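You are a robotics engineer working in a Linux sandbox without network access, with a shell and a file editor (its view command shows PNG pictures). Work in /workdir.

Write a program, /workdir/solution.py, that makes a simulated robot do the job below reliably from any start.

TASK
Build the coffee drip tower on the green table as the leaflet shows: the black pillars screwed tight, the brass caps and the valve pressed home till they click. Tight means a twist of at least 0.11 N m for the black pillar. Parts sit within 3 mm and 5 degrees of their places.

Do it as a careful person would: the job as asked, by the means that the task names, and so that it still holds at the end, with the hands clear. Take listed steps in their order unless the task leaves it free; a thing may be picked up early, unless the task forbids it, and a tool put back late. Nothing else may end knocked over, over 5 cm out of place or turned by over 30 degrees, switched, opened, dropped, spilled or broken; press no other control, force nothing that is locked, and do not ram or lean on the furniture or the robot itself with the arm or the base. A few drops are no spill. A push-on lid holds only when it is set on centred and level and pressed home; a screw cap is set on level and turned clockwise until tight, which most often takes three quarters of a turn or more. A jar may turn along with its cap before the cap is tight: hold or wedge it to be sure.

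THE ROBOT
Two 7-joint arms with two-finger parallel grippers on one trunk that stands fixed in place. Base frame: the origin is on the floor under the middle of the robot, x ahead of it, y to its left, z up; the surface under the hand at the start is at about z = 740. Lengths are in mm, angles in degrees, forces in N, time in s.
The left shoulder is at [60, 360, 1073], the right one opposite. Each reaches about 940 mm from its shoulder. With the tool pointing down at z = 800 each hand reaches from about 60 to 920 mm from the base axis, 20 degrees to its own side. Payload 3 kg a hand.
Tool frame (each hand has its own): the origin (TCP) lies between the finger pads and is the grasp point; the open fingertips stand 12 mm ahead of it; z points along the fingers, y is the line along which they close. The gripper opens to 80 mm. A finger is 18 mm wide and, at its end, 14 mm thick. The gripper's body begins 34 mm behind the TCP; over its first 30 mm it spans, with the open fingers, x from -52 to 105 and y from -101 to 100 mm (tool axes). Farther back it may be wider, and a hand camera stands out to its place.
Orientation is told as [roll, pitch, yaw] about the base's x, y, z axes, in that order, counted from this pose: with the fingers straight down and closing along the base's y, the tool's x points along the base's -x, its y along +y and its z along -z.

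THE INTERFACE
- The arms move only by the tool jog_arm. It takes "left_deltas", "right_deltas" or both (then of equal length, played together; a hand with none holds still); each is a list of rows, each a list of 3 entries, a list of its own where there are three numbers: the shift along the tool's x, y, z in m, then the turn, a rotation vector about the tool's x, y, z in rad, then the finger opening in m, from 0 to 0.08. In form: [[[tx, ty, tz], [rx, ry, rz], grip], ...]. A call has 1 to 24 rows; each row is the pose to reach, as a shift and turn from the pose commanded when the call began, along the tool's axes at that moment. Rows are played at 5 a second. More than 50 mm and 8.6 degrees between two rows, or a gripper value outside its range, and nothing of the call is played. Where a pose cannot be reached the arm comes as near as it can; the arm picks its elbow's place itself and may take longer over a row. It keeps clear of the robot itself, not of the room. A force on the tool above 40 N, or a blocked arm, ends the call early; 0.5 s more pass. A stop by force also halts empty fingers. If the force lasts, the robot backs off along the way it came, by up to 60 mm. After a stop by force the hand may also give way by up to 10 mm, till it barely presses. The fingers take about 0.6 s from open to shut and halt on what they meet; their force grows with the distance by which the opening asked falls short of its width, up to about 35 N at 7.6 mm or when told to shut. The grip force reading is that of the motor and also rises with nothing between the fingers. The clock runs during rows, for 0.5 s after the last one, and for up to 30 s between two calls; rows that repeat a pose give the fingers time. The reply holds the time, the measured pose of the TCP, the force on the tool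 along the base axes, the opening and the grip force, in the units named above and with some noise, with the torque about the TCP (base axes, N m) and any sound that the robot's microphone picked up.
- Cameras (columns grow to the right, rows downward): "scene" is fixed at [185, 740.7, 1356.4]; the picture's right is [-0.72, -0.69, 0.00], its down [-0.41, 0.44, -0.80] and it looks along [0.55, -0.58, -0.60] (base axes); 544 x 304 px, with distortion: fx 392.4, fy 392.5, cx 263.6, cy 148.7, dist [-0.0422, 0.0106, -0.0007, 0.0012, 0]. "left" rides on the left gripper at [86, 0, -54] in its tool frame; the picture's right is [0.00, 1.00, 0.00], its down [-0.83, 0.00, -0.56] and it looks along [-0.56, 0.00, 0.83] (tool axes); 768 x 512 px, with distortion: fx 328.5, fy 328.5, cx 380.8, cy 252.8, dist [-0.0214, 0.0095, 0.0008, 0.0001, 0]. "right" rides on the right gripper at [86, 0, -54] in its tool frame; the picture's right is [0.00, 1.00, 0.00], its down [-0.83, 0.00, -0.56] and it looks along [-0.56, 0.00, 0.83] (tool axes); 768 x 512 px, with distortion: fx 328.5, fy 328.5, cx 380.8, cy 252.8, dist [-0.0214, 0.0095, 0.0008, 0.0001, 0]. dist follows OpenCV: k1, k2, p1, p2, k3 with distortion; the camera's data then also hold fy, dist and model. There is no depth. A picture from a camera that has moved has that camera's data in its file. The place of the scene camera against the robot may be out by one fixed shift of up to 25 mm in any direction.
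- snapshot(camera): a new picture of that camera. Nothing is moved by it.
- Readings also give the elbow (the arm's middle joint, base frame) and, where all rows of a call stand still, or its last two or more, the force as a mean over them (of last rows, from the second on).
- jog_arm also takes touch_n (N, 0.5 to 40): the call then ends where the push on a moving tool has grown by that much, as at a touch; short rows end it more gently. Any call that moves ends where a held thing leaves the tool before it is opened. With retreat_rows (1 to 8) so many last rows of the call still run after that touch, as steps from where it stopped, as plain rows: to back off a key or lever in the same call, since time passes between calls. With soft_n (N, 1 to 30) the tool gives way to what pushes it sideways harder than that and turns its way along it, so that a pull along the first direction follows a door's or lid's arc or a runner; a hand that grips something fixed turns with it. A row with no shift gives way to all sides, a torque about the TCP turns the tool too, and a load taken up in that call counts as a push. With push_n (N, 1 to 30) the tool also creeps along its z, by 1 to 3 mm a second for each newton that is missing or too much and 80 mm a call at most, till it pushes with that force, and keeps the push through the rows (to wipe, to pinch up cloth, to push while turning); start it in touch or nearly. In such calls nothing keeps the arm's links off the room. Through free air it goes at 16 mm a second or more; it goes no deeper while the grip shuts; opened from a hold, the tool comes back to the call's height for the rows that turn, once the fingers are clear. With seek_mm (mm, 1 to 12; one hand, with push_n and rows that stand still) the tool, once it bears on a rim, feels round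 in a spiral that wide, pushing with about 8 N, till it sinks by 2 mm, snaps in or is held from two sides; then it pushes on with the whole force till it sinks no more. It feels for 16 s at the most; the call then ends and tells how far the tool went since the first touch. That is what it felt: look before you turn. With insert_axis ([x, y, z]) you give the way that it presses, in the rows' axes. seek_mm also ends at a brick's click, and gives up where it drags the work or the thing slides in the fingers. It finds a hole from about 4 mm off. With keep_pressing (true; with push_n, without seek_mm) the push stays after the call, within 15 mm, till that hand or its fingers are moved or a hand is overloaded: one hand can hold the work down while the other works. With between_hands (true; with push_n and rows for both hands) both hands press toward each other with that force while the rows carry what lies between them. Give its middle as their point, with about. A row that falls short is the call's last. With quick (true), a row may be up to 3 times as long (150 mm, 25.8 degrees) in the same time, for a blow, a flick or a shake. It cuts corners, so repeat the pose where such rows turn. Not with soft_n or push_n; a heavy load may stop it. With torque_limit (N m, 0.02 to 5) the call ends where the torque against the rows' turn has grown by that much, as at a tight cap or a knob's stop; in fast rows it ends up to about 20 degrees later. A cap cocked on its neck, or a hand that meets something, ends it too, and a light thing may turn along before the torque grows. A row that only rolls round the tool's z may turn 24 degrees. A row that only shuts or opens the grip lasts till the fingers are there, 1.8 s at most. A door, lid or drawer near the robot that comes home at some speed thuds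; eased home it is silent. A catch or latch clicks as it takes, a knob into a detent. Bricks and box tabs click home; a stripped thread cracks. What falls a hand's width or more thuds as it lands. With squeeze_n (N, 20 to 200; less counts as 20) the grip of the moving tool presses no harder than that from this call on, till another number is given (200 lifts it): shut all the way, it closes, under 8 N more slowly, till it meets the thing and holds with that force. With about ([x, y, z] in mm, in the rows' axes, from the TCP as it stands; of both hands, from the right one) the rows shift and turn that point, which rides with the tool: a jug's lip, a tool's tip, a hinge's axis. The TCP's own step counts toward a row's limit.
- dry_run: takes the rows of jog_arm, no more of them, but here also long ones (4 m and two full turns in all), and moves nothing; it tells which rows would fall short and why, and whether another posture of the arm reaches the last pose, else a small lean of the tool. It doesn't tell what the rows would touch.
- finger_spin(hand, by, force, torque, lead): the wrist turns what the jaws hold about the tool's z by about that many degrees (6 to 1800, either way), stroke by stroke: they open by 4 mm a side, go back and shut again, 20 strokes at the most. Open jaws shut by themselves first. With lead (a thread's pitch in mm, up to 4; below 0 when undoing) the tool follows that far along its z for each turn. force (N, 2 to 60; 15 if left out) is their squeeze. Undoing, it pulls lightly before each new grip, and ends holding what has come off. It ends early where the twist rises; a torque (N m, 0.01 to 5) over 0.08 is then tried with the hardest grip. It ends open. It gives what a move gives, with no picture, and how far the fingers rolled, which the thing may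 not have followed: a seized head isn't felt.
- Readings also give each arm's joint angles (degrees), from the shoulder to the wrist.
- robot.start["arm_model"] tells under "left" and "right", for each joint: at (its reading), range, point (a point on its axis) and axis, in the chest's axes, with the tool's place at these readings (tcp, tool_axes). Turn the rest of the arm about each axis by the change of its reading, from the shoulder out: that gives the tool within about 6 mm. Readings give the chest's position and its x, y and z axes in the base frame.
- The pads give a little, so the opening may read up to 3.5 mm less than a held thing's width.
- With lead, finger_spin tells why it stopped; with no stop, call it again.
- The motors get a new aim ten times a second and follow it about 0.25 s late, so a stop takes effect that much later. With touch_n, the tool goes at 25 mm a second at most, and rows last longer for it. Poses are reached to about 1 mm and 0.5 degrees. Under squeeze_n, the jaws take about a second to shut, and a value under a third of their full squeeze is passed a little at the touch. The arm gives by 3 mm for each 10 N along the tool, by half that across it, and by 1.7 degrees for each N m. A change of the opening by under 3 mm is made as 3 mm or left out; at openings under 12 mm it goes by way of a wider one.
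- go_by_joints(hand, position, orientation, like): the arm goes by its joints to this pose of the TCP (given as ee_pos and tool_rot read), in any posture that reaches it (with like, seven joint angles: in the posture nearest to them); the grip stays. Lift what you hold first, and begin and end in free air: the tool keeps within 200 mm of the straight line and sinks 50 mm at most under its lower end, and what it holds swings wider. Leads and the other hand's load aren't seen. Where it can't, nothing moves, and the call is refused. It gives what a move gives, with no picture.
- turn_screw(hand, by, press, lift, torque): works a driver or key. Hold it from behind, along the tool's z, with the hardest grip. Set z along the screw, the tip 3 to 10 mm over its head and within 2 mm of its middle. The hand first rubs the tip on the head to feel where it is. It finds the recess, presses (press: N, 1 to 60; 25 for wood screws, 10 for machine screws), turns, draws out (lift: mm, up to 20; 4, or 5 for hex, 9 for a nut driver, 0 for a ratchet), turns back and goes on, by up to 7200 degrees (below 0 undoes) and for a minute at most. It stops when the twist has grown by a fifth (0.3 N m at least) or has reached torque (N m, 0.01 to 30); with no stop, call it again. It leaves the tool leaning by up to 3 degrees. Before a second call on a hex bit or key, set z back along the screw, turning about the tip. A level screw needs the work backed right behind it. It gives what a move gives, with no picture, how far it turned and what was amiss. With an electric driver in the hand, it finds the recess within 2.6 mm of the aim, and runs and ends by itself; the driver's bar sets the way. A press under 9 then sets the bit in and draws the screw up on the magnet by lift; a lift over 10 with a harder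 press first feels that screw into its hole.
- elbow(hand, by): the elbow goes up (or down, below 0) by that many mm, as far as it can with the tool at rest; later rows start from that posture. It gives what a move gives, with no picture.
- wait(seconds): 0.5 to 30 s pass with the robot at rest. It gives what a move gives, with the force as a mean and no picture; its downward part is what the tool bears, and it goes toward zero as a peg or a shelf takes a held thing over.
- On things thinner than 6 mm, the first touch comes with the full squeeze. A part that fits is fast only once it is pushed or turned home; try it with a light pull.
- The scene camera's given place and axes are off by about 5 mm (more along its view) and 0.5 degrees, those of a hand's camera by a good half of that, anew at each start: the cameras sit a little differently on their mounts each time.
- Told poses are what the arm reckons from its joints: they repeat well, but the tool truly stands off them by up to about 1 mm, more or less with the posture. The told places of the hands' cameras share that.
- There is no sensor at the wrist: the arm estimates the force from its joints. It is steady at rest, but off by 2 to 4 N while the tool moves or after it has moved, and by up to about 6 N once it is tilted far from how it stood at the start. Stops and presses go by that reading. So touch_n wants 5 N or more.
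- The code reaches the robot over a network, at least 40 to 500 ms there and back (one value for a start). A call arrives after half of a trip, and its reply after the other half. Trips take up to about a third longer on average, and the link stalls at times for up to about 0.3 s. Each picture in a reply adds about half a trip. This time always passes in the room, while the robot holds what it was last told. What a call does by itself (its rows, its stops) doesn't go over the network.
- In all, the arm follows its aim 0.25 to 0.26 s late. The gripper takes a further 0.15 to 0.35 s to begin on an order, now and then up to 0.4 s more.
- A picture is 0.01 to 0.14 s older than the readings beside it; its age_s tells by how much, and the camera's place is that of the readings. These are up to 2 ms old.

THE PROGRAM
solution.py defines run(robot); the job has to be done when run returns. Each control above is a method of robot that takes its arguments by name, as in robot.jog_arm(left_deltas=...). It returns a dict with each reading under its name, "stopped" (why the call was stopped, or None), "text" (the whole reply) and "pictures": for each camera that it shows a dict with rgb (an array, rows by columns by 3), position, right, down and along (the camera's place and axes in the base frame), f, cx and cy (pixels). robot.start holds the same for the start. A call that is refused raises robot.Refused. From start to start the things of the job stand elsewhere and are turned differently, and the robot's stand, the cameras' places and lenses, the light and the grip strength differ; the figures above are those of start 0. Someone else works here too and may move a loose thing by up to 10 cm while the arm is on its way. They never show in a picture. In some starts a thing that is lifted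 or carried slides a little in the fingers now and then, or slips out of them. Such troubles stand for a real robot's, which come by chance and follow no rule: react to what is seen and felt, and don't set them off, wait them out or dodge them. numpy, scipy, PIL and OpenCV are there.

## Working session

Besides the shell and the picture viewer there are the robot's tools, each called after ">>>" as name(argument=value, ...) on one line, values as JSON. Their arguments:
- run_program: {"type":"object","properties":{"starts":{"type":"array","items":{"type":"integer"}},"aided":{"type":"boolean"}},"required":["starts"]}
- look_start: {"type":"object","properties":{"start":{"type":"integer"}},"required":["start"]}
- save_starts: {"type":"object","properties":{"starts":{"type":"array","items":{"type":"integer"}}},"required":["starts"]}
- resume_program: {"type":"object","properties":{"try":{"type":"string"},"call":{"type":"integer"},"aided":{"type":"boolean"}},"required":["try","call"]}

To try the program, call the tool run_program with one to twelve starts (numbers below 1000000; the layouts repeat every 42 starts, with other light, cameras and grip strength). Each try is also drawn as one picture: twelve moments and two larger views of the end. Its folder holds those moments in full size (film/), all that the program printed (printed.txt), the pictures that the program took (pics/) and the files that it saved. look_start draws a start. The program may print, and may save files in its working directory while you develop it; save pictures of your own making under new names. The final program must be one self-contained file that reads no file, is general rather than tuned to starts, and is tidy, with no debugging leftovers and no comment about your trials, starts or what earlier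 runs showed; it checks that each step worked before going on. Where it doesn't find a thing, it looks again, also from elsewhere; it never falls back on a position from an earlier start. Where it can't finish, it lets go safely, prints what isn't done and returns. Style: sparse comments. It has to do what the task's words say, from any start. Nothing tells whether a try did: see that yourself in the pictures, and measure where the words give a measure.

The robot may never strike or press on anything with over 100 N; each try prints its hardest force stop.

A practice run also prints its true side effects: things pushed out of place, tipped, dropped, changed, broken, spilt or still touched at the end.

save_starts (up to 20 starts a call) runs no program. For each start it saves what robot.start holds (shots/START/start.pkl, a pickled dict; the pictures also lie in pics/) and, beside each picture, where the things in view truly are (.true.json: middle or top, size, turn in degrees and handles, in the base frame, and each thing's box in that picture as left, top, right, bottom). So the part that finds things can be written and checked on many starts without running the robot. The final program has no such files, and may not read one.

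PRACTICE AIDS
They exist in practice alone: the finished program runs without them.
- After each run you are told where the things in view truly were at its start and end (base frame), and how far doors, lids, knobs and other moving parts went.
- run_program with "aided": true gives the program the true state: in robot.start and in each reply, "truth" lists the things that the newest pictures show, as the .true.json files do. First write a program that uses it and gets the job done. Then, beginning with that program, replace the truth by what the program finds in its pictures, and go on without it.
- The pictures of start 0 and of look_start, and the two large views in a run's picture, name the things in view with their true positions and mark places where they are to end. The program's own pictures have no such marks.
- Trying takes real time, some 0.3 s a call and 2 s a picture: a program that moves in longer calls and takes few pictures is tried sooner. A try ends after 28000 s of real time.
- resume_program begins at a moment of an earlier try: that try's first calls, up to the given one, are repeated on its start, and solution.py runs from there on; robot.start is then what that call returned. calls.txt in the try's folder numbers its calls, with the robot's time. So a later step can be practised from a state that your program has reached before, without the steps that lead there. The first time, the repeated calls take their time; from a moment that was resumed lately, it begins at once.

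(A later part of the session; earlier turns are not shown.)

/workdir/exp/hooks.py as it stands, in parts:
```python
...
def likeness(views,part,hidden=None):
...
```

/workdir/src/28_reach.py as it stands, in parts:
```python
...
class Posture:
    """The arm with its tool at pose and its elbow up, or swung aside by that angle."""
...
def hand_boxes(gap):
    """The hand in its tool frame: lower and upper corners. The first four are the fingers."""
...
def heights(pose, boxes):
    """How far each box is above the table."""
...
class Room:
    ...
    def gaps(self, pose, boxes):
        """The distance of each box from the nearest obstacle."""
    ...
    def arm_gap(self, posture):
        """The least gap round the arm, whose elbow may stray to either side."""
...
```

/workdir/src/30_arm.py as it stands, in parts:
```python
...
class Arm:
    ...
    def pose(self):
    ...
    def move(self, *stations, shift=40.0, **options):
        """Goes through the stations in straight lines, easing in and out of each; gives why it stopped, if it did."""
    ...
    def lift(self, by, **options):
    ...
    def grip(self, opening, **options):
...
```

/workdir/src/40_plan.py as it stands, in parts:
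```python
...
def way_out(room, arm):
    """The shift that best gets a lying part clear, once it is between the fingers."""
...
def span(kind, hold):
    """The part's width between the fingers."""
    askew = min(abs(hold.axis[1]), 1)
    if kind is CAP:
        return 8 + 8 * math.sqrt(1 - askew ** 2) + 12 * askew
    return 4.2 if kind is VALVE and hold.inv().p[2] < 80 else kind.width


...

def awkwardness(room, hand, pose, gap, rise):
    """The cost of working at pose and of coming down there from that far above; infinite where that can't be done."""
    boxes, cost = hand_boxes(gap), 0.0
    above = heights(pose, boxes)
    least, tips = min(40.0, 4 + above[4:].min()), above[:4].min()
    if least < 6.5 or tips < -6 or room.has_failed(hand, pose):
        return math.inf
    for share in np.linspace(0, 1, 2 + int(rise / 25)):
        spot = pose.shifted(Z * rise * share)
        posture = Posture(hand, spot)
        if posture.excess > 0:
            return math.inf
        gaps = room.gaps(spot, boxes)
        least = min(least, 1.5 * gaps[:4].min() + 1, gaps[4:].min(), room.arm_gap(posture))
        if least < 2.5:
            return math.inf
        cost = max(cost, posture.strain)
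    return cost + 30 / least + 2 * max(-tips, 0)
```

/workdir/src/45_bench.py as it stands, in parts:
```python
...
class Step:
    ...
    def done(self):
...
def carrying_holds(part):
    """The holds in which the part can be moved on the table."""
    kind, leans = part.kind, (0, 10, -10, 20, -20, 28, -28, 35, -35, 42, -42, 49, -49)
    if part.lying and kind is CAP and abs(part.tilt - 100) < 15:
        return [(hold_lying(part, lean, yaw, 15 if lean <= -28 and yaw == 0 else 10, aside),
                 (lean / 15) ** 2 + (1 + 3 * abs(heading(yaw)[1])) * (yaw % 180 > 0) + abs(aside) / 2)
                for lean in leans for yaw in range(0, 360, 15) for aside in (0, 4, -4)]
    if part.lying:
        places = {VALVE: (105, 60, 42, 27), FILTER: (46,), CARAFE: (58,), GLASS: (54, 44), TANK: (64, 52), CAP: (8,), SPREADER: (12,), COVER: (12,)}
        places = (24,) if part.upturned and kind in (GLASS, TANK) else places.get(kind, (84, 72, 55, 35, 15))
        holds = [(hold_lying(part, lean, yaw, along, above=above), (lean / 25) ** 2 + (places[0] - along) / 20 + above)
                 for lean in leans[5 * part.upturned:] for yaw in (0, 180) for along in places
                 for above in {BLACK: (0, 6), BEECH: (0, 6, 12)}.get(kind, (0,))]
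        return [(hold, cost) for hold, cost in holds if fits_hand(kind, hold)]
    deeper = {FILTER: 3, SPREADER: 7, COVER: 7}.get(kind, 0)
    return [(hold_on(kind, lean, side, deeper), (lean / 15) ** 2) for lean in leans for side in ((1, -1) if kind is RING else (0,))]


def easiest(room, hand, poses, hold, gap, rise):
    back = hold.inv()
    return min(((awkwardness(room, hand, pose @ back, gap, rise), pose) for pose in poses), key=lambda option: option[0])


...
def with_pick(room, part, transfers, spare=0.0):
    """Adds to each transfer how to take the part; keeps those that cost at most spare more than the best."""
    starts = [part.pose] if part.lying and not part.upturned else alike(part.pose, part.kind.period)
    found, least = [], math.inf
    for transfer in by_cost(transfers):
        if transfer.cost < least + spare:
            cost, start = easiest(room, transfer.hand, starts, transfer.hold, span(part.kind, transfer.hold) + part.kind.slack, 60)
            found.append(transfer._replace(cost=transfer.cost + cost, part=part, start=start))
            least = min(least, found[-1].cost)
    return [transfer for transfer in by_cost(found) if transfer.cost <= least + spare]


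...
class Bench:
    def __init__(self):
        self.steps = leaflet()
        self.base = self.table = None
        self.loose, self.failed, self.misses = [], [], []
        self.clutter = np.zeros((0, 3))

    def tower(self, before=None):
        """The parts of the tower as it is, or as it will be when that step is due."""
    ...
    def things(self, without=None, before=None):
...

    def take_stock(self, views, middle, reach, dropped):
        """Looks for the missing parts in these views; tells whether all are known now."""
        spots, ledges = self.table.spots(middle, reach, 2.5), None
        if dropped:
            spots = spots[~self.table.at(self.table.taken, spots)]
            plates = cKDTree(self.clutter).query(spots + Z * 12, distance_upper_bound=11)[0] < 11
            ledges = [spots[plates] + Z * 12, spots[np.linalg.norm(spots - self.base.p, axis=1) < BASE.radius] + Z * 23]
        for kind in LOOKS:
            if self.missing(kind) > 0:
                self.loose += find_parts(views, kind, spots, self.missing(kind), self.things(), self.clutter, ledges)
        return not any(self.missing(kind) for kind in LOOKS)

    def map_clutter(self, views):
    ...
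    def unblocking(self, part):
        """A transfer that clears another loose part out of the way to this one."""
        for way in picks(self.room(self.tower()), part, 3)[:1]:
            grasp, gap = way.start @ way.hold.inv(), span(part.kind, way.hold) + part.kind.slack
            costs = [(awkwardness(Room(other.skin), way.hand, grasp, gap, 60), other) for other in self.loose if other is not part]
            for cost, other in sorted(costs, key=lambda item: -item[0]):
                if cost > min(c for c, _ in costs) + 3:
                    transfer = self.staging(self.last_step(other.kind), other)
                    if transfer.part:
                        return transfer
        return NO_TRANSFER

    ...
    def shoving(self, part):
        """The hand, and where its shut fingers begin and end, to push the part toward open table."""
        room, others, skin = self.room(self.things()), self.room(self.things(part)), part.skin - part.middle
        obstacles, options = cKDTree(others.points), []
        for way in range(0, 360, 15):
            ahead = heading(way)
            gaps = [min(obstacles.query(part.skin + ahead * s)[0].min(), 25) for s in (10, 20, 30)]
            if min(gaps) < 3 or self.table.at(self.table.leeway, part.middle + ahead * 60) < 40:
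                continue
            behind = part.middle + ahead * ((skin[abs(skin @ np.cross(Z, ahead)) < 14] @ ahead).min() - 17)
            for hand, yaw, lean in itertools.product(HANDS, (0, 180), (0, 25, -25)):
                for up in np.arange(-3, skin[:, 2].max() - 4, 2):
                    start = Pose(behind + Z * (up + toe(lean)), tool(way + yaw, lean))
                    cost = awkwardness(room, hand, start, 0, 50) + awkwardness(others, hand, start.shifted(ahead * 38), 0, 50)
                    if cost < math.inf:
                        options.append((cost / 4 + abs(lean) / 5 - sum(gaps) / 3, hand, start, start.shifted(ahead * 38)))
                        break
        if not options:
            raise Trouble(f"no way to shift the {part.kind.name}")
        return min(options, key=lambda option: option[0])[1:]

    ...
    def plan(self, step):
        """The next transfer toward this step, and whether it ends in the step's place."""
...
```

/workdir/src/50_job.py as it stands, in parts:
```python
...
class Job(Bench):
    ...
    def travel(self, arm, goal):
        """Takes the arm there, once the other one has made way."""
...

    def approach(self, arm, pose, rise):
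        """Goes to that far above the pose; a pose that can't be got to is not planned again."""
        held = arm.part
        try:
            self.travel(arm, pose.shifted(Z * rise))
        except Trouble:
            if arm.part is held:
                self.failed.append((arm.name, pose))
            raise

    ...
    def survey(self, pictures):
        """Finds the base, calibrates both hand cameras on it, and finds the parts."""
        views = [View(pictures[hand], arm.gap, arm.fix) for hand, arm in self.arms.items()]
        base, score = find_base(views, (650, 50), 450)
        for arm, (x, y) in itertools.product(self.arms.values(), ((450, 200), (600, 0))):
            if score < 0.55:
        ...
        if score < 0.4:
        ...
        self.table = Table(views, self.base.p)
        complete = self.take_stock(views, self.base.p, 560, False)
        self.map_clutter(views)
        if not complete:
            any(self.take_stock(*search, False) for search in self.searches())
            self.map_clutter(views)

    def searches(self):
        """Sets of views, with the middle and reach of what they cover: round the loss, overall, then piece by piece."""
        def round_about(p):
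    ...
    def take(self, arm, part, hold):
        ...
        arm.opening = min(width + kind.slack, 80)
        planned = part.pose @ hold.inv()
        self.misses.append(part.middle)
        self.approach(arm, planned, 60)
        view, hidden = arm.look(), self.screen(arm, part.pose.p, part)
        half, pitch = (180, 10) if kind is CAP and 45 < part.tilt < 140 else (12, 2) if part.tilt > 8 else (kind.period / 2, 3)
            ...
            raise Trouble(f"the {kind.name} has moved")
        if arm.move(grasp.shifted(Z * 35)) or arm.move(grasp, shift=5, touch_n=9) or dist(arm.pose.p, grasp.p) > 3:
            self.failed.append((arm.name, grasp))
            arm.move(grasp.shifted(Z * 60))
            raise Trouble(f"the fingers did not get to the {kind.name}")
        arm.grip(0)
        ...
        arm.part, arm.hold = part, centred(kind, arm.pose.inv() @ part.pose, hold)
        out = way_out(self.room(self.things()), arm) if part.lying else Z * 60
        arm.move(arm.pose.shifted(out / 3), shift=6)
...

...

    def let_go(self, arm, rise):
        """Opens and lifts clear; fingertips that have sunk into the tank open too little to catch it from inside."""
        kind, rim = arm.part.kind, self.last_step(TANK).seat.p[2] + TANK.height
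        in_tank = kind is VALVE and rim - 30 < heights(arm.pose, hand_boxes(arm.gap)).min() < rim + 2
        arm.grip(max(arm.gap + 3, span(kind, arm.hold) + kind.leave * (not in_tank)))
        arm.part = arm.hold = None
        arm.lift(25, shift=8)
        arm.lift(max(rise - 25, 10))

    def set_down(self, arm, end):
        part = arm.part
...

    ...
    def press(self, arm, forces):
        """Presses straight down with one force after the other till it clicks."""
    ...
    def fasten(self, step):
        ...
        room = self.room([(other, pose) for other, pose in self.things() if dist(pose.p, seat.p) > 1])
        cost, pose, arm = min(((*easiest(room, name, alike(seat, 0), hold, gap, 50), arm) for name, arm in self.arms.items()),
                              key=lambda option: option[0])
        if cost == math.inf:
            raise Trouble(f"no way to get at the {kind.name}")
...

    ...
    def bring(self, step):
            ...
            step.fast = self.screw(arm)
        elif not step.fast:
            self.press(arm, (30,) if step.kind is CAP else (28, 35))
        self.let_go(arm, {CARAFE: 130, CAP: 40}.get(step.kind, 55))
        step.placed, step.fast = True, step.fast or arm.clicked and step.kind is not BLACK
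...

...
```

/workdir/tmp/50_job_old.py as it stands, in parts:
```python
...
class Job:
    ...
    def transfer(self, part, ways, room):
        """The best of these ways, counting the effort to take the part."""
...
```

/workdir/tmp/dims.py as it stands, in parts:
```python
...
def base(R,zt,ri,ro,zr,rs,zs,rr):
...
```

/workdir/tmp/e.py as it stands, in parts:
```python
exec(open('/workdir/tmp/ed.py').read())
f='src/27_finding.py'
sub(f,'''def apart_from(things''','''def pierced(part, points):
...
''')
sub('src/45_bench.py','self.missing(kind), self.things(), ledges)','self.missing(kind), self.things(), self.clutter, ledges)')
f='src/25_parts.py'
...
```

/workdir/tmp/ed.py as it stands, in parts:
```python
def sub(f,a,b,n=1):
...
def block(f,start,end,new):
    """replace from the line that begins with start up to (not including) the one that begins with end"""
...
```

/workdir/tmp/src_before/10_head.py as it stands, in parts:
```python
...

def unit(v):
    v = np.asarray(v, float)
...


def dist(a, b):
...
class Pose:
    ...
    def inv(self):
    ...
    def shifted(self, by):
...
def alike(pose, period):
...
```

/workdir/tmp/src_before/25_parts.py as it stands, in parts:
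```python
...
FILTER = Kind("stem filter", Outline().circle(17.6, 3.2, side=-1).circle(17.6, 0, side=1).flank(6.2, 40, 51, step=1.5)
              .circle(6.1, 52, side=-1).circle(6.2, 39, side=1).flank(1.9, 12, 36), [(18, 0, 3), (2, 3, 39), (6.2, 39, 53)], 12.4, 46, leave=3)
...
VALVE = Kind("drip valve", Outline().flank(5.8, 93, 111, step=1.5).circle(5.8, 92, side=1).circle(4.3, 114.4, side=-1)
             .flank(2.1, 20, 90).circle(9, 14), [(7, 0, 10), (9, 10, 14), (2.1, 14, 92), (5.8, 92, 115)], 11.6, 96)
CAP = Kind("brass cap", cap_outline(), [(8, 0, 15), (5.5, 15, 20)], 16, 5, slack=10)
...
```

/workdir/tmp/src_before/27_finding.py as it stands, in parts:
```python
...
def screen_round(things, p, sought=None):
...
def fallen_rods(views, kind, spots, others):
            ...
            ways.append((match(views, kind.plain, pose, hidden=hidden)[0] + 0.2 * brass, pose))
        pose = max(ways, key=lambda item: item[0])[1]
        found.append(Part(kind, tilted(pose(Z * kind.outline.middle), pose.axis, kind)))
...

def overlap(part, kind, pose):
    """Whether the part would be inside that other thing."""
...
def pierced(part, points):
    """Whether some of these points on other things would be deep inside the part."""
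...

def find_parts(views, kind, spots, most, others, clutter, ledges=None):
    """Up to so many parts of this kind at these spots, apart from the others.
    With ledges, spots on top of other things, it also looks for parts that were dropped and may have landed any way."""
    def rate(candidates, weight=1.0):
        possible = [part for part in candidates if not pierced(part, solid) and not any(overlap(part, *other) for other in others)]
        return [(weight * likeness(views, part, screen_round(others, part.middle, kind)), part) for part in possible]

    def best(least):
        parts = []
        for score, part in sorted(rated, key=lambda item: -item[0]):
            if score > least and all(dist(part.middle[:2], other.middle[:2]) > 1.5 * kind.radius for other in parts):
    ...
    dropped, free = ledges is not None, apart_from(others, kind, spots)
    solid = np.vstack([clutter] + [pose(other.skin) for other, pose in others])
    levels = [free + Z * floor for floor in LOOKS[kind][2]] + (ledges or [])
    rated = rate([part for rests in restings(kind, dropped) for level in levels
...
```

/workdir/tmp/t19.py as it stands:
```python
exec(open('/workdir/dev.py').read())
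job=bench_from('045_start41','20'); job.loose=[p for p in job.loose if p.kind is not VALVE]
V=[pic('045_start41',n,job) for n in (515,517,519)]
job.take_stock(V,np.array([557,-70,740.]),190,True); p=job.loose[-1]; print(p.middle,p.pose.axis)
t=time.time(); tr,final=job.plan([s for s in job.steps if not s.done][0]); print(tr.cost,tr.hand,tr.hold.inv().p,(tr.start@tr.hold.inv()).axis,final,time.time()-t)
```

```bash
cd /workdir && sed -i '$d' tmp/t19.py && cat >> tmp/t19.py <<'E'
room=job.room(job.things(p)); print(job.base.p)
for hold,c in carrying_holds(p):
    g=p.pose@hold.inv(); al=hold.inv().p[2]
    if al<50:
        b=hand_boxes(20); P=Posture('right',g)
        if heights(g,b)[4:].min()>2: print('%.0f'%al,g.axis,np.round(room.gaps(g,b)),'%.0f %.0f'%(room.arm_gap(P),P.excess),'%.1f'%awkwardness(room,'right',g,20,60))
E
python3 tmp/t19.py
```

```text
[556.59 -62.46 766.47] [-0.09  0.95  0.29]
[574.9   12.48 740.  ]
44 [-0.  0. -1.] [ 9.  0. 16. 13. 14.  1.  0. 48. 53.  0.] -18 -11 inf
29 [-0.  0. -1.] [20. 15. 24. 16. 28. 15.  0. 44. 65.  0.] -5 -10 inf
44 [-0.  0. -1.] [ 0.  9. 13. 16. 14.  1. 48.  0.  0.  0.] -18 6 inf
29 [-0.  0. -1.] [15. 20. 16. 24. 28. 15. 40.  0.  0.  0.] -5 5 inf
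44 [-0.02  0.17 -0.98] [ 8.  0. 19. 16. 24. 17.  0. 32. 59.  0.] -20 -8 inf
29 [-0.02  0.17 -0.98] [21. 14. 24. 19. 38. 32.  7. 26. 57.  0.] -27 -8 inf
45 [ 0.02 -0.17 -0.98] [ 1. 10. 13. 15.  0.  0. 46.  0.  0.  0.] -48 21 inf
30 [ 0.02 -0.17 -0.98] [15. 19. 14. 23. 11.  0. 51.  0.  0.  0.] -37 21 inf
45 [ 0.02 -0.17 -0.98] [10.  1. 15. 13.  0.  0.  0. 62. 36.  0.] -48 -20 inf
30 [ 0.02 -0.17 -0.98] [19. 15. 23. 14. 11.  0.  0. 58. 50.  0.] -37 -18 inf
44 [-0.02  0.17 -0.98] [ 0.  8. 16. 19. 24. 17. 38.  0.  0.  0.] -20 -8 inf
29 [-0.02  0.17 -0.98] [14. 21. 19. 24. 38. 32. 32.  0.  0.  0.] -27 -8 inf
44 [-0.03  0.34 -0.94] [ 8.  1. 22. 18. 31. 31.  4. 12. 48.  0.] -34 -11 inf
29 [-0.03  0.34 -0.94] [19. 12. 23. 22. 35. 46. 17.  9. 43. 13.] -26 -11 inf
46 [ 0.03 -0.34 -0.94] [ 2. 10. 12. 13.  0.  0. 30.  0.  0.  0.] -49 24 inf
46 [ 0.03 -0.34 -0.94] [10.  2. 13. 12.  0.  0.  0. 72. 19.  0.] -49 -30 inf
31 [ 0.03 -0.34 -0.94] [19. 14. 21. 13.  0.  0.  0. 69. 32.  0.] -47 -28 inf
44 [-0.03  0.34 -0.94] [ 1.  8. 18. 22. 31. 31. 27.  0.  0.  0.] -34 -11 inf
29 [-0.03  0.34 -0.94] [12. 19. 22. 23. 35. 46. 24.  0.  7. 13.] -26 -11 inf
43 [-0.05  0.47 -0.88] [ 8.  3. 24. 20. 37. 43. 12.  3. 39. 16.] -13 -15 inf
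28 [-0.05  0.47 -0.88] [19. 12. 22. 24. 30. 54. 26.  0. 29. 30.] -2 -16 inf
47 [ 0.05 -0.47 -0.88] [ 3. 10. 11. 10.  0.  0. 18.  0.  0.  0.] -49 20 inf
43 [-0.05  0.47 -0.88] [ 3.  8. 20. 24. 37. 43. 18.  0.  5. 16.] -13 -15 inf
28 [-0.05  0.47 -0.88] [12. 19. 24. 22. 30. 54. 17.  0. 17. 30.] -2 -16 inf
43 [-0.06  0.57 -0.82] [ 9.  4. 26. 21. 38. 49. 19.  0. 32. 32.] 13 -21 inf
28 [-0.06  0.57 -0.82] [18. 12. 21. 23. 25. 48. 34.  0. 18. 43.] 25 -21 inf
47 [ 0.06 -0.57 -0.82] [ 3. 10. 10.  8.  0.  0. 10.  0.  0.  0.] -53 17 inf
43 [-0.06  0.57 -0.82] [ 4.  9. 21. 26. 38. 49. 10.  0. 15. 32.] 13 -21 inf
28 [-0.06  0.57 -0.82] [12. 18. 23. 21. 25. 48. 12.  0. 28. 43.] 25 -21 inf
43 [-0.07  0.67 -0.74] [ 4. 10. 21. 27. 33. 41.  3.  0. 26. 30.] 40 -27 inf
28 [-0.07  0.67 -0.74] [12. 18. 22. 20. 20. 42.  7.  1. 40. 31.] 53 -27 inf
42 [-0.07  0.75 -0.66] [ 4. 11. 21. 28. 28. 33.  0.  2. 38. 15.] 52 -33 inf
27 [-0.07  0.75 -0.66] [12. 19. 20. 19. 15. 36.  2. 14. 53. 21.] 47 -34 inf
```

```bash
cd /workdir && cat > tmp/p1.py <<'E'
exec(open('tmp/ed.py').read())
f='src/40_plan.py'
sub(f,'''    return 4.2 if kind is VALVE and hold.inv().p[2] < 80 else kind.width
''','''    along = hold.inv().p[2]
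    return kind.width if kind is not VALVE or along > 80 else 4.2 if along > 20 else 18
''')
sub(f,'''def awkwardness(room, hand, pose, gap, rise):
    """The cost of working at pose and of coming down there from that far above; infinite where that can't be done."""''',
'''def awkwardness(room, hand, pose, gap, rise, back=Z):
    """The cost of working at pose and of coming there from that far back; infinite where that can't be done."""''')
sub(f,'spot = pose.shifted(Z * rise * share)','spot = pose.shifted(back * rise * share)')
open('/workdir/'+f,'w').write(open('/workdir/'+f).read()) if 0 else None
s=open('/workdir/'+f).read().rstrip('\n')+'''


def way_in(room, hand, part, grasp, gap):
    """The cost of taking a part and the side to come from: from above or, to a lying part, along the fingers."""
    cost = awkwardness(room, hand, grasp, gap, 60)
    if cost < math.inf or not part.lying:
        return cost, Z
    return awkwardness(room, hand, grasp, gap, 60, -grasp.axis) + 4, -grasp.axis


'''
open('/workdir/'+f,'w').write(s)
f='src/45_bench.py'
sub(f,'places = {VALVE: (105, 60, 42, 27), FILTER','places = {VALVE: (105, 60, 42, 27, 11), FILTER')
sub(f,'''            cost, start = easiest(room, transfer.hand, starts, transfer.hold, span(part.kind, transfer.hold) + part.kind.slack, 60)
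''','''            back, gap = transfer.hold.inv(), span(part.kind, transfer.hold) + part.kind.slack
            cost, start = min(((way_in(room, transfer.hand, part, pose @ back, gap)[0], pose) for pose in starts), key=first)
''')
sub(f,"for pose in poses), key=lambda option: option[0])","for pose in poses), key=first)")
sub(f,"return min(options, key=lambda option: option[0])[1:]","return min(options, key=first)[1:]")
sub(f,"sorted(costs, key=lambda item: -item[0])","sorted(costs, key=first, reverse=True)")
f='src/27_finding.py'
sub(f,"max(ways, key=lambda item: item[0])","max(ways, key=first)")
sub(f,"sorted(rated, key=lambda item: -item[0])","sorted(rated, key=first, reverse=True)")
sub('src/10_head.py','def unit(v):','''def first(items):
    return items[0]


def unit(v):''')
f='src/50_job.py'
sub(f,'''    def approach(self, arm, pose, rise):
        """Goes to that far above the pose; a pose that can't be got to is not planned again."""''','''    def approach(self, arm, pose, rise, back=Z):
        """Goes to that far back from the pose; a pose that can't be got to is not planned again."""''')
sub(f,'self.travel(arm, pose.shifted(Z * rise))','self.travel(arm, pose.shifted(back * rise))')
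sub(f,'''        planned = part.pose @ hold.inv()
        self.misses.append(part.middle)
        self.approach(arm, planned, 60)
''','''        planned, room = part.pose @ hold.inv(), self.room(self.things(part))
        _, back = way_in(room, arm.name, part, planned, arm.opening)
        self.misses.append(part.middle)
        self.approach(arm, planned, 60, back)
''')
sub(f,'''        if awkwardness(self.room(self.things(part)), arm.name, grasp, arm.opening, 60) == math.inf and \\''','''        if awkwardness(room, arm.name, grasp, arm.opening, 60, back) == math.inf and \\''')
sub(f,'arm.move(grasp.shifted(Z * 35)) or','arm.move(grasp.shifted(back * 35)) or')
sub(f,'arm.move(grasp.shifted(Z * 60))','arm.move(grasp.shifted(back * 60))',0)
sub(f,'out = way_out(self.room(self.things()), arm) if','out = way_out(room, arm) if')
sub(f,'''        cost, pose, arm = min(((*easiest(room, name, alike(seat, 0), hold, gap, 50), arm) for name, arm in self.arms.items()),
                              key=lambda option: option[0])
''','''        cost, pose, arm = min(((*easiest(room, name, alike(seat, 0), hold, gap, 50), arm) for name, arm in self.arms.items()), key=first)
''')
E
python3 tmp/p1.py; sed -i '/^room=job.room/,$d' tmp/t19.py; cat >> tmp/t19.py <<'E'
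t=time.time(); tr,final=job.plan([s for s in job.steps if not s.done][0]); print(tr.cost,tr.hand,tr.hold.inv().p,(tr.start@tr.hold.inv()).axis,final,time.time()-t)
E
python3 tmp/t19.py; ./mk.sh exp/util.py exp/state.py exp/hooks.py exp/e7.py
```

```text
[556.59 -62.46 766.47] [-0.09  0.95  0.29]
26.989802897477116 right [-10.57   0.    11.79] [-0.07  0.67 -0.74] False 5.535814046859741
```

>>> resume_program(try="045_start41", call=473, aided=true)

```text
start 41: the program ran to its end; ended at 2126 s after 375 calls; force stops 0; side effects: mt strip2 was pushed out of place; mt strip3 was pushed out of place; mt strip2 is still touched; picture: runs/046_start41/film.png
truly, at the start (base frame, mm): beech pillar middle [644.0, -142.0, 811.0], turned -87.0 degrees; beech pillar middle [647.0, -197.0, 811.0], turned -87.0 degrees; beech pillar middle [650.0, -252.0, 811.0], turned -87.0 degrees; walnut ring middle [547.0, 208.0, 745.0], turned -78.0 degrees; walnut ring middle [693.0, 217.0, 745.0], turned -93.0 degrees; amber carafe middle [374.0, 179.0, 774.0], turned 8.0 degrees; grounds glass middle [495.0, 389.0, 774.0], turned 83.0 degrees; blue drip tank middle [582.0, 361.0, 779.0], turned -120.0 degrees; stem filter middle [424.0, -247.0, 766.0], turned 65.0 degrees; drip spreader middle [716.0, -67.0, 748.0], turned -96.0 degrees; tank cover middle [738.0, 77.0, 748.0], turned -96.0 degrees; black pillar middle [574.0, -146.0, 814.0], turned -87.0 degrees; brass cap middle [720.0, -207.0, 748.0], turned -145.0 degrees; black pillar middle [577.0, -201.0, 814.0], turned -87.0 degrees; brass cap middle [534.0, 110.0, 748.0], turned -175.0 degrees; black pillar middle [580.0, -256.0, 814.0], turned -87.0 degrees
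truly, at the end (base frame, mm): beech pillar middle [632.0, 3.0, 933.0], turned -127.0 degrees; beech pillar middle [554.0, 66.0, 933.0], turned -142.0 degrees; beech pillar middle [539.0, -33.0, 933.0], turned -51.0 degrees; walnut ring middle [569.0, 26.0, 978.0], turned 21.0 degrees; walnut ring middle [590.0, 10.0, 868.0], turned -99.0 degrees; amber carafe middle [577.0, 15.0, 797.0], turned 1.0 degrees; grounds glass middle [575.0, 12.0, 889.0], turned 59.0 degrees; blue drip tank middle [475.0, 431.0, 767.0], turned 47.0 degrees; drip spreader middle [574.0, 13.0, 925.0], turned -45.0 degrees; tank cover middle [400.0, -138.0, 748.0], turned -141.0 degrees; black pillar middle [633.0, 4.0, 825.0], turned -67.0 degrees; brass cap middle [554.0, 66.0, 994.0], turned 22.0 degrees; black pillar middle [539.0, -33.0, 825.0], turned -53.0 degrees; brass cap middle [632.0, 3.0, 994.0], turned -112.0 degrees; brass cap middle [539.0, -33.0, 994.0], turned -40.0 degrees; drip valve middle [483.0, 424.0, 767.0], turned -132.0 degrees
Setback: the drip valve is not seen in its place.
Setback: the drip valve is not where it was.
Setback: the drip valve is not where it was.
Setback: the drip valve is not where it was.
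Setback: the drip valve is not where it was.
Setback: the drip valve is not where it was.
Setback: the drip valve is not where it was.
Setback: the drip valve is not where it was.
Setback: the drip valve is not where it was.
Setback: the drip valve is not where it was.
Setback: the fingers missed the drip valve.
Setback: the drip valve is not where it was.
Setback: the fingers did not get to the drip valve.
Setback: the drip valve is not where it was.
Setback: the drip valve is not where it was.
Setback: the drip valve is not where it was.
Setback: the drip valve is not where it was.
Setback: the fingers did not get to the drip valve.
Setback: the fingers did not get to the drip valve.
Setback: the fingers did not get to the drip valve.
Setback: the drip valve did not come down on the table.
TROUBLE gave up on the drip valve 17
```

```bash
cd /workdir; head -60 runs/046_start41/log.txt | cut -c1-215
```

```text
SEEK [557. -70. 900.]
  refresh 3 base [-0.2 -0. ] 0.0 forgot []
  in seat False []
  stock 3 True [('drip valve', [557.0, -62.0, 766.0], 74, 0.7, '')]
PLAN drip valve right cost 26.9 pick [556.6 -62.2 766. ] -85/-42 stage [380.5 313.9 749.5] -150/-24 5.1s
  likeness 0.67 [556.9 -62.3 766. ]  d001
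  WAYOUT [ 35.  -60.6  50. ]
  took: moved [ 0.6 -0.   0. ] gap 16.6 hold [1.2 0.  0.1] [0. 0. 0.]
    [jog_arm right 1326s] touch z 762.5 F [-0.1 -0.2 -0.8] gap 16.6
== checkpoint 01 clock 1328.9 wall 1066
PLAN drip valve left cost 11.6 pick [430.  342.5 747.5] 30/-42 put -144/50 0.5s
  likeness 0.69 [430.3 342.1 747.5]  d002
  took: moved [ 0.2 -0.2  0. ] gap 10.9 hold [0.5 0.  0.3] [0. 0. 0.]
  elbow left crook 136 off 90 -> 40 [0.7 0.8 0.7]
  hold [ 8.4  0.3 -3.4] [-0.4 -5.   0. ] score 0.70 gap 10.9 [ 578.6   13.6 1100.3] tilt 5.0  d003
  tower [574.7  12.5] -8.8 guides [ 0.5 -0.4] -0.0 score 0.66 0.66 d004
    [jog_arm left 1370s] touch z 1068.9 F [-5.1  2.8  3.1] gap 10.9
  inserted: short 1.8
    [jog_arm left 1375s] heard: snap | touch z 1045.7 F [-2.5  2.7  2.7] gap 10.9
  seat 0.37 [4.5 5.2] base [574.7  12.5] -8.8  d005
!! TROUBLE the drip valve is not seen in its place
SEEK [574.7  12.5 956. ]
  refresh 3 base [0. 0.] 0.0 forgot []
  in seat False [(array([ 574.1,   11.3, 1032.9]), array([0., 0., 1.]))]
  stock 3 True []
PLAN drip valve right cost 2.8 pick [ 574.1   11.3 1032.9] 36/-2 put 36/-0 1.7s
  likeness 0.00 [ 575.1    4.1 1032.9]  d006
!! TROUBLE the drip valve is not where it was
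SEEK [ 575.1    4.1 1032.9]
  refresh 3 base [-0.2 -0.1] 0.0 forgot []
  in seat False []
  stock 3 False []
  refresh 8 base [0.6 0.7] 0.1 forgot []
  in seat False []
  stock 8 True [('drip valve', [534.0, 457.0, 757.0], 94, 0.49, '')]
PLAN drip valve left cost 19.4 pick [534.4 457.  757.3] 2/-42 put -129/52 2.8s
  likeness 0.00 [527.1 455.7 757.3]  d007
!! TROUBLE the drip valve is not where it was
SEEK [527.1 455.7 757.3]
  refresh 3 base [0. 0.] 0.0 forgot []
  stock 3 False []
  refresh 8 base [ 0.2 -0.2] 0.1 forgot []
  in seat False []
  stock 8 True [('drip valve', [535.0, 456.0, 757.0], 90, 0.54, '')]
PLAN drip valve left cost 15.8 pick [535.3 456.2 757.4] -1/-42 put -114/48 3.3s
  likeness 0.00 [539.3 455.1 757.4]  d008
!! TROUBLE the drip valve is not where it was
SEEK [539.3 455.1 757.4]
  refresh 3 base [0. 0.] 0.0 forgot []
  stock 3 False []
  refresh 8 base [-0.3  0.1] 0.0 forgot []
  in seat False []
  stock 8 True [('drip valve', [535.0, 457.0, 756.0], 92, 0.51, '')]
PLAN drip valve left cost 20.1 pick [535.2 456.8 756.3] 1/-42 put -144/50 3.0s
  likeness 0.00 [541.4 451.7 756.3]  d009
!! TROUBLE the drip valve is not where it was
SEEK [541.4 451.7 756.3]
  refresh 3 base [0. 0.] 0.0 forgot []
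  stock 3 False []
  refresh 8 base [0.2 0.1] -0.1 forgot []
```

```bash
cd /workdir && cd runs/046_start41 && python3 - <<'E'
import cv2,glob,numpy as np
fs=sorted(glob.glob('d00[3-7]*.jpg')); print(fs)
ims=[cv2.resize(cv2.imread(f),(400,400)) for f in fs]
ps=sorted(p for p in glob.glob('pics/*.png') if 'scene' not in p and '000_' not in p); print(ps[-70:-55])
cv2.imwrite('/workdir/tmp/m.png',np.vstack([np.hstack(ims[:3]),np.hstack(ims[3:5]+[ims[0]*0])]))
E
awk '$2>1360 && $2<1420' calls.txt | tr '\n' ';'; python3 - <<'E'
import glob
ps=sorted(p for p in glob.glob('/workdir/runs/046_start41/pics/*.png')); print([p.split('/')[-1][:-4] for p in ps if p.split('/')[-1]>'51'][:24])
E
```

```text
['d003_hold.jpg', 'd004_drip_valve.jpg', 'd005_seat.jpg', 'd006_drip_valve.jpg', 'd007_drip_valve.jpg']
['pics/690_left.png', 'pics/693_left.png', 'pics/695_left.png', 'pics/698_right.png', 'pics/700_right.png', 'pics/702_right.png', 'pics/704_right.png', 'pics/707_left.png', 'pics/709_left.png', 'pics/711_left.png', 'pics/713_left.png', 'pics/715_left.png', 'pics/717_left.png', 'pics/719_left.png', 'pics/721_left.png']
509 1361.1 s elbow;510 1361.2 s snapshot;511 1362.5 s jog_arm;512 1366.1 s jog_arm;513 1369.7 s jog_arm;514 1375.3 s jog_arm;515 1376.7 s jog_arm;516 1378.0 s jog_arm;517 1378.8 s jog_arm;518 1378.9 s snapshot;519 1384.6 s jog_arm;520 1386.9 s jog_arm;521 1387.0 s snapshot;522 1390.3 s jog_arm;523 1390.4 s snapshot;524 1393.8 s jog_arm;525 1393.9 s snapshot;526 1403.8 s jog_arm;527 1407.6 s jog_arm;528 1407.7 s snapshot;529 1411.1 s jog_arm;530 1411.2 s snapshot;531 1414.3 s jog_arm;532 1414.3 s snapshot;533 1417.8 s jog_arm;534 1417.8 s snapshot;['516_right', '518_right', '520_right', '524_right', '542_left', '553_left', '561_left', '564_left', '566_left', '568_left',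 '571_right', '573_right', '575_right', '577_right', '580_left', '583_left', '585_left', '587_left', '590_right', '592_right', '594_right', '596_right', '599_left', '601_left']
```

View /workdir/tmp/m.png

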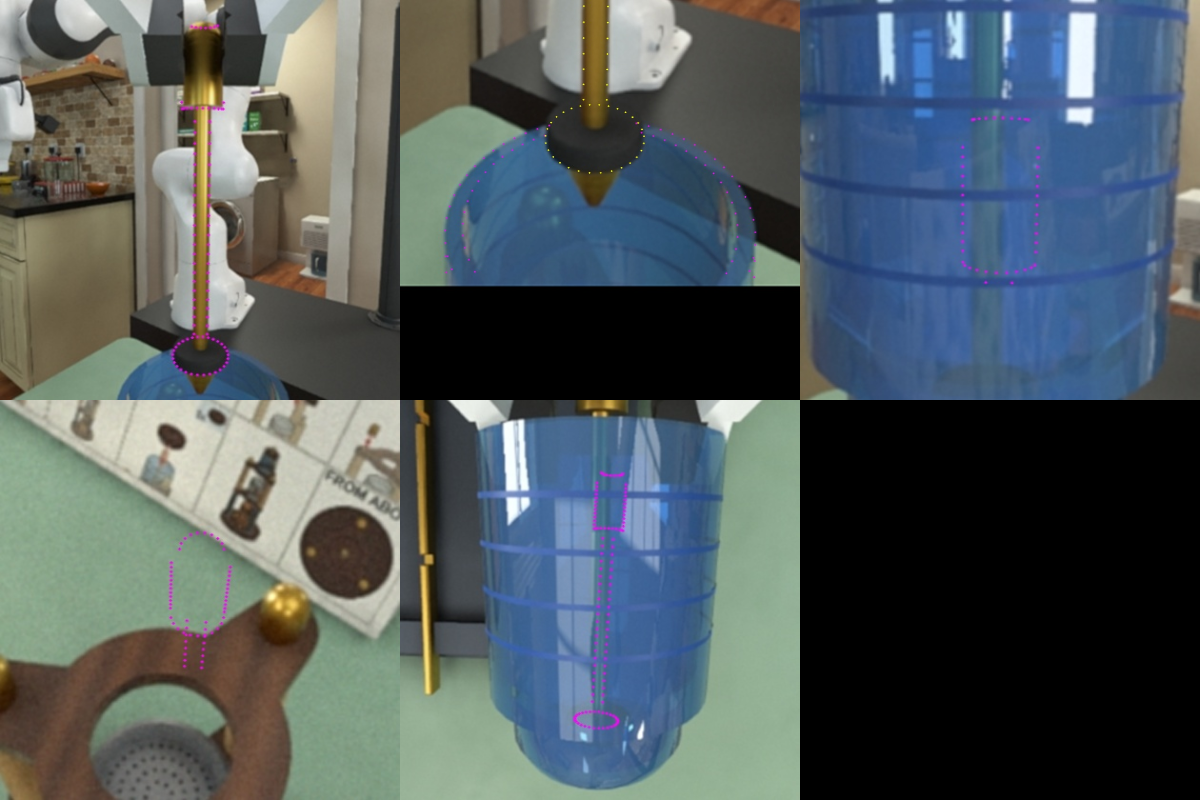

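```bash
cd /workdir && cat > tmp/p1.py <<'E'
exec(open('tmp/ed.py').read())
f='src/27_finding.py'
sub(f,'''def find_parts(views, kind, spots, most, others, clutter, ledges=None):
    """Up to so many parts of this kind at these spots, apart from the others.''','''def find_parts(views, kind, spots, most, others, possible, ledges=None):
    """Up to so many possible parts of this kind at these spots, apart from the others.''')
sub(f,'''        possible = [part for part in candidates if not pierced(part, solid) and not any(overlap(part, *other) for other in others)]
        return [(weight * likeness(views, part, screen_round(others, part.middle, kind)), part) for part in possible]
''','''        return [(weight * likeness(views, part, screen_round(others, part.middle, kind)), part) for part in candidates if possible(part)]
''')
sub(f,'''    solid = np.vstack([clutter] + [pose(other.skin) for other, pose in others])
''','')
f='src/45_bench.py'
sub(f,'''        self.clutter = np.zeros((0, 3))
''','''        self.clutter = np.zeros((0, 3))
        self.first_views, self.first_places = [], []
''')
sub(f,'''    def take_stock(self''','''    def possible(self, part):
        """Whether a part has room there, and is not some look-alike that has been there all along."""
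        things = self.things()
        if pierced(part, self.room(things).points) or any(overlap(part, *thing) for thing in things):
            return False
        return not self.first_views or likeness(self.first_views, part) < 0.28 or \\
            any(kind is part.kind and dist(p, part.middle) < 25 for kind, p in self.first_places)

    def take_stock(self''')
sub(f,'self.things(), self.clutter, ledges)','self.things(), self.possible, ledges)')
f='src/50_job.py'
sub(f,'''        complete = self.take_stock(views, self.base.p, 560, False)
        self.map_clutter(views)
        if not complete:
            any(self.take_stock(*search, False) for search in self.searches())
            self.map_clutter(views)
''','''        complete = self.take_stock(views, self.base.p, 560, False)
        self.map_clutter(views)
        if not complete:
            complete = any(self.take_stock(*search, False) for search in self.searches())
            self.map_clutter(views)
        if complete:
            self.first_views, self.first_places = views, [(part.kind, part.middle) for part in self.loose]
''')
sub(f,'''        elif not step.fast:
            self.press(arm, (30,) if step.kind is CAP else (28, 35))
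''','''        elif step.kind is CAP:
            self.press(arm, (30,))
''')
block(f,'    def let_go(self, arm, rise):','    def set_down','''    def let_go(self, arm, rise):
        arm.grip(max(arm.gap + 3, span(arm.part.kind, arm.hold) + arm.part.kind.leave))
        arm.part = arm.hold = None
        arm.lift(25, shift=8)
        arm.lift(max(rise - 25, 10))

''')
E
cp src/50_job.py tmp/50_job_valvepress.py; python3 tmp/p1.py; python3 cp.py "046_start41:01"; ./mk.sh exp/util.py exp/state.py exp/hooks.py exp/e7.py; grep -n 'find_parts' tmp/t*.py exp/*.py | cut -c1-60
```

```text
046_start41 ['496', '1328.9', 's', 'jog_arm'] 1328.9
tmp/t11.py:5:    F=find_parts(V,CAP,job.table.spots(b.p,560,
tmp/t3.py:8:        n=CNT.get(kind,1); F=find_parts(V,kind,s
tmp/t4.py:8:        F=find_parts(V,CAP,table_grid(c,12,2.5),
```

>>> resume_program(try="046_start41", call=496, aided=true)

```text
start 41: the program ran to its end; ended at 1489 s after 70 calls; force stops 0; side effects: none; picture: runs/047_start41/film.png
truly, at the start (base frame, mm): beech pillar middle [644.0, -142.0, 811.0], turned -87.0 degrees; beech pillar middle [647.0, -197.0, 811.0], turned -87.0 degrees; beech pillar middle [650.0, -252.0, 811.0], turned -87.0 degrees; walnut ring middle [547.0, 208.0, 745.0], turned -78.0 degrees; walnut ring middle [693.0, 217.0, 745.0], turned -93.0 degrees; amber carafe middle [374.0, 179.0, 774.0], turned 8.0 degrees; grounds glass middle [495.0, 389.0, 774.0], turned 83.0 degrees; blue drip tank middle [582.0, 361.0, 779.0], turned -120.0 degrees; stem filter middle [424.0, -247.0, 766.0], turned 65.0 degrees; drip spreader middle [716.0, -67.0, 748.0], turned -96.0 degrees; tank cover middle [738.0, 77.0, 748.0], turned -96.0 degrees; black pillar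 middle [574.0, -146.0, 814.0], turned -87.0 degrees; brass cap middle [720.0, -207.0, 748.0], turned -145.0 degrees; black pillar middle [577.0, -201.0, 814.0], turned -87.0 degrees; brass cap middle [534.0, 110.0, 748.0], turned -175.0 degrees; black pillar middle [580.0, -256.0, 814.0], turned -87.0 degrees
truly, at the end (base frame, mm): beech pillar middle [633.0, 4.0, 932.0], turned -127.0 degrees; beech pillar middle [555.0, 66.0, 932.0], turned -142.0 degrees; beech pillar middle [539.0, -33.0, 932.0], turned -51.0 degrees; walnut ring middle [570.0, 26.0, 978.0], turned 21.0 degrees; walnut ring middle [590.0, 10.0, 868.0], turned -99.0 degrees; amber carafe middle [577.0, 15.0, 797.0], turned 1.0 degrees; grounds glass middle [575.0, 12.0, 889.0], turned 59.0 degrees; blue drip tank middle [574.0, 12.0, 1004.0], turned -164.0 degrees; stem filter middle [574.0, 13.0, 885.0], turned 87.0 degrees; drip spreader middle [574.0, 13.0, 924.0], turned -45.0 degrees; tank cover middle [574.0, 12.0, 1044.0], turned -89.0 degrees; black pillar middle [633.0, 4.0, 825.0], turned -67.0 degrees; brass cap middle [555.0, 66.0, 993.0], turned 22.0 degrees; black pillar middle [539.0, -33.0, 825.0], turned -53.0 degrees; brass cap middle [633.0, 4.0, 993.0], turned -112.0 degrees; black pillar middle [554.0, 67.0, 825.0], turned 51.0 degrees
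Setback: the drip valve slipped out.
Setback: the drip valve is not seen in its place.
finished 1489.2 19
```

```bash
cd /workdir; cut -c1-200 runs/047_start41/log.txt | head -50; cd runs/047_start41; python3 - <<'E'
import cv2,glob,numpy as np
fs=sorted(glob.glob('d*seat.jpg')); print(fs)
cv2.imwrite('/workdir/tmp/m.png',np.hstack([cv2.resize(cv2.imread(f),(400,400)) for f in fs]))
E
```

```text
PLAN drip valve left cost 11.6 pick [430.  342.5 747.5] 30/-42 put -144/50 1.3s
  likeness 0.70 [430.8 342.3 747.5]  d001
  took: moved [0.6 0.  0. ] gap 10.6 hold [0.6 0.  1. ] [0. 0. 0.]
    [jog_arm left 1354s] heard: thud | stopped in row 8 (left hand): the held thing left the tool; the commanded pose is now the measured one z 918.9 F [-3.   2.1 -0.6] gap 0.0
  travel failed the drip valve slipped out [502.8 276.3 918.9] [ 583.5   18.8 1154.1] [  9.3  -5.3 128.7] [-28.3, 17.9, 30.6, 122.4, 16.1, 76.2, -20.0] model [666. 108.  42. 121.] [ 272.9  285.5 1309.
!! TROUBLE the drip valve slipped out
SEEK [502.8 276.3 918.9]
  refresh 3 base [0.7 0.4] 0.1 forgot []
  stock 3 True [('drip valve', [455.0, 245.0, 748.0], 92, 0.69, '')]
PLAN drip valve left cost 11.4 pick [455.1 245.2 748.4] 7/-42 put -144/50 0.5s
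  likeness 0.71 [455.9 245.1 748.4]  d002
  took: moved [ 0.8 -0.4  0. ] gap 10.9 hold [ 0.2 -0.  -1.5] [0. 0. 0.]
  elbow left crook 135 off 72 -> 41 [ 0.1 -0.2  0.3]
  hold [ 5.3  0.2 -3.2] [-0.2 -2.6  0. ] score 0.68 gap 10.9 [ 578.6   13.9 1102.2] tilt 2.9 T[575.0, 11.0, 1102.0] tilt 0 d003
  tower [575.5  12.9] -8.8 guides [-0.3 -0.6] 0.0 score 0.67 0.67 d004
    [jog_arm left 1397s] touch z 1067.0 F [-3.5  1.9  1.8] gap 10.9
  inserted: short 3.0
  seat 0.84 [-6.2 -4.8] base [575.5  12.9] -8.8 T[574.0, 12.0, 1016.0] tilt 0 d005
!! TROUBLE the drip valve is not seen in its place
SEEK [575.5  12.9 956. ]
  refresh 3 base [-0.5 -0.7] -0.1 forgot []
  in seat True []
  stock 3 True []
FASTEN drip valve
    [jog_arm right 1432s] touch z 1085.4 F [0.2 0.8 0.5] gap 0.0
    [jog_arm right 1436s] heard: snap | touch z 1084.3 F [ 0.7  0.  -0.6] gap 0.0
  seat 0.85 [0.1 0.3] base [573.9  12.2] -8.9  d006
== checkpoint 01 clock 1437.4 wall 219
PLAN tank cover left cost 4.7 pick [ 400.  -137.9  748.6] -60/-0 put -9/-0 1.8s
  likeness 0.83 [ 400.6 -138.5  748.6] T[400.0, -138.0, 748.0] tilt 0 d007
  took: moved [ 0.6 -0.6  0. ] gap 54.4 hold [ 0.6  0.  -0.2] [0. 0. 0.]
  hold [-0.2  0.3  0.2] [0.1 0.2 0. ] score 0.84 gap 54.4 [ 574.    12.3 1117.6] tilt 0.3 T[574.0, 12.0, 1117.0] tilt 0 d008
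  tower [574.3  12.6] -8.9 guides [-0.7 -0. ] 0.0 score 0.66 0.71 d009
    [jog_arm left 1475s] touch z 1056.0 F [-3.3  1.5 -0.7] gap 54.1
  inserted: short -0.5
  seat 0.78 [-1.2  0.3] base [575.1  12.4] -8.9 T[574.0, 12.0, 1044.0] tilt 0 d010
== checkpoint 02 clock 1478.5 wall 266
['d005_seat.jpg', 'd006_seat.jpg', 'd010_seat.jpg']
```

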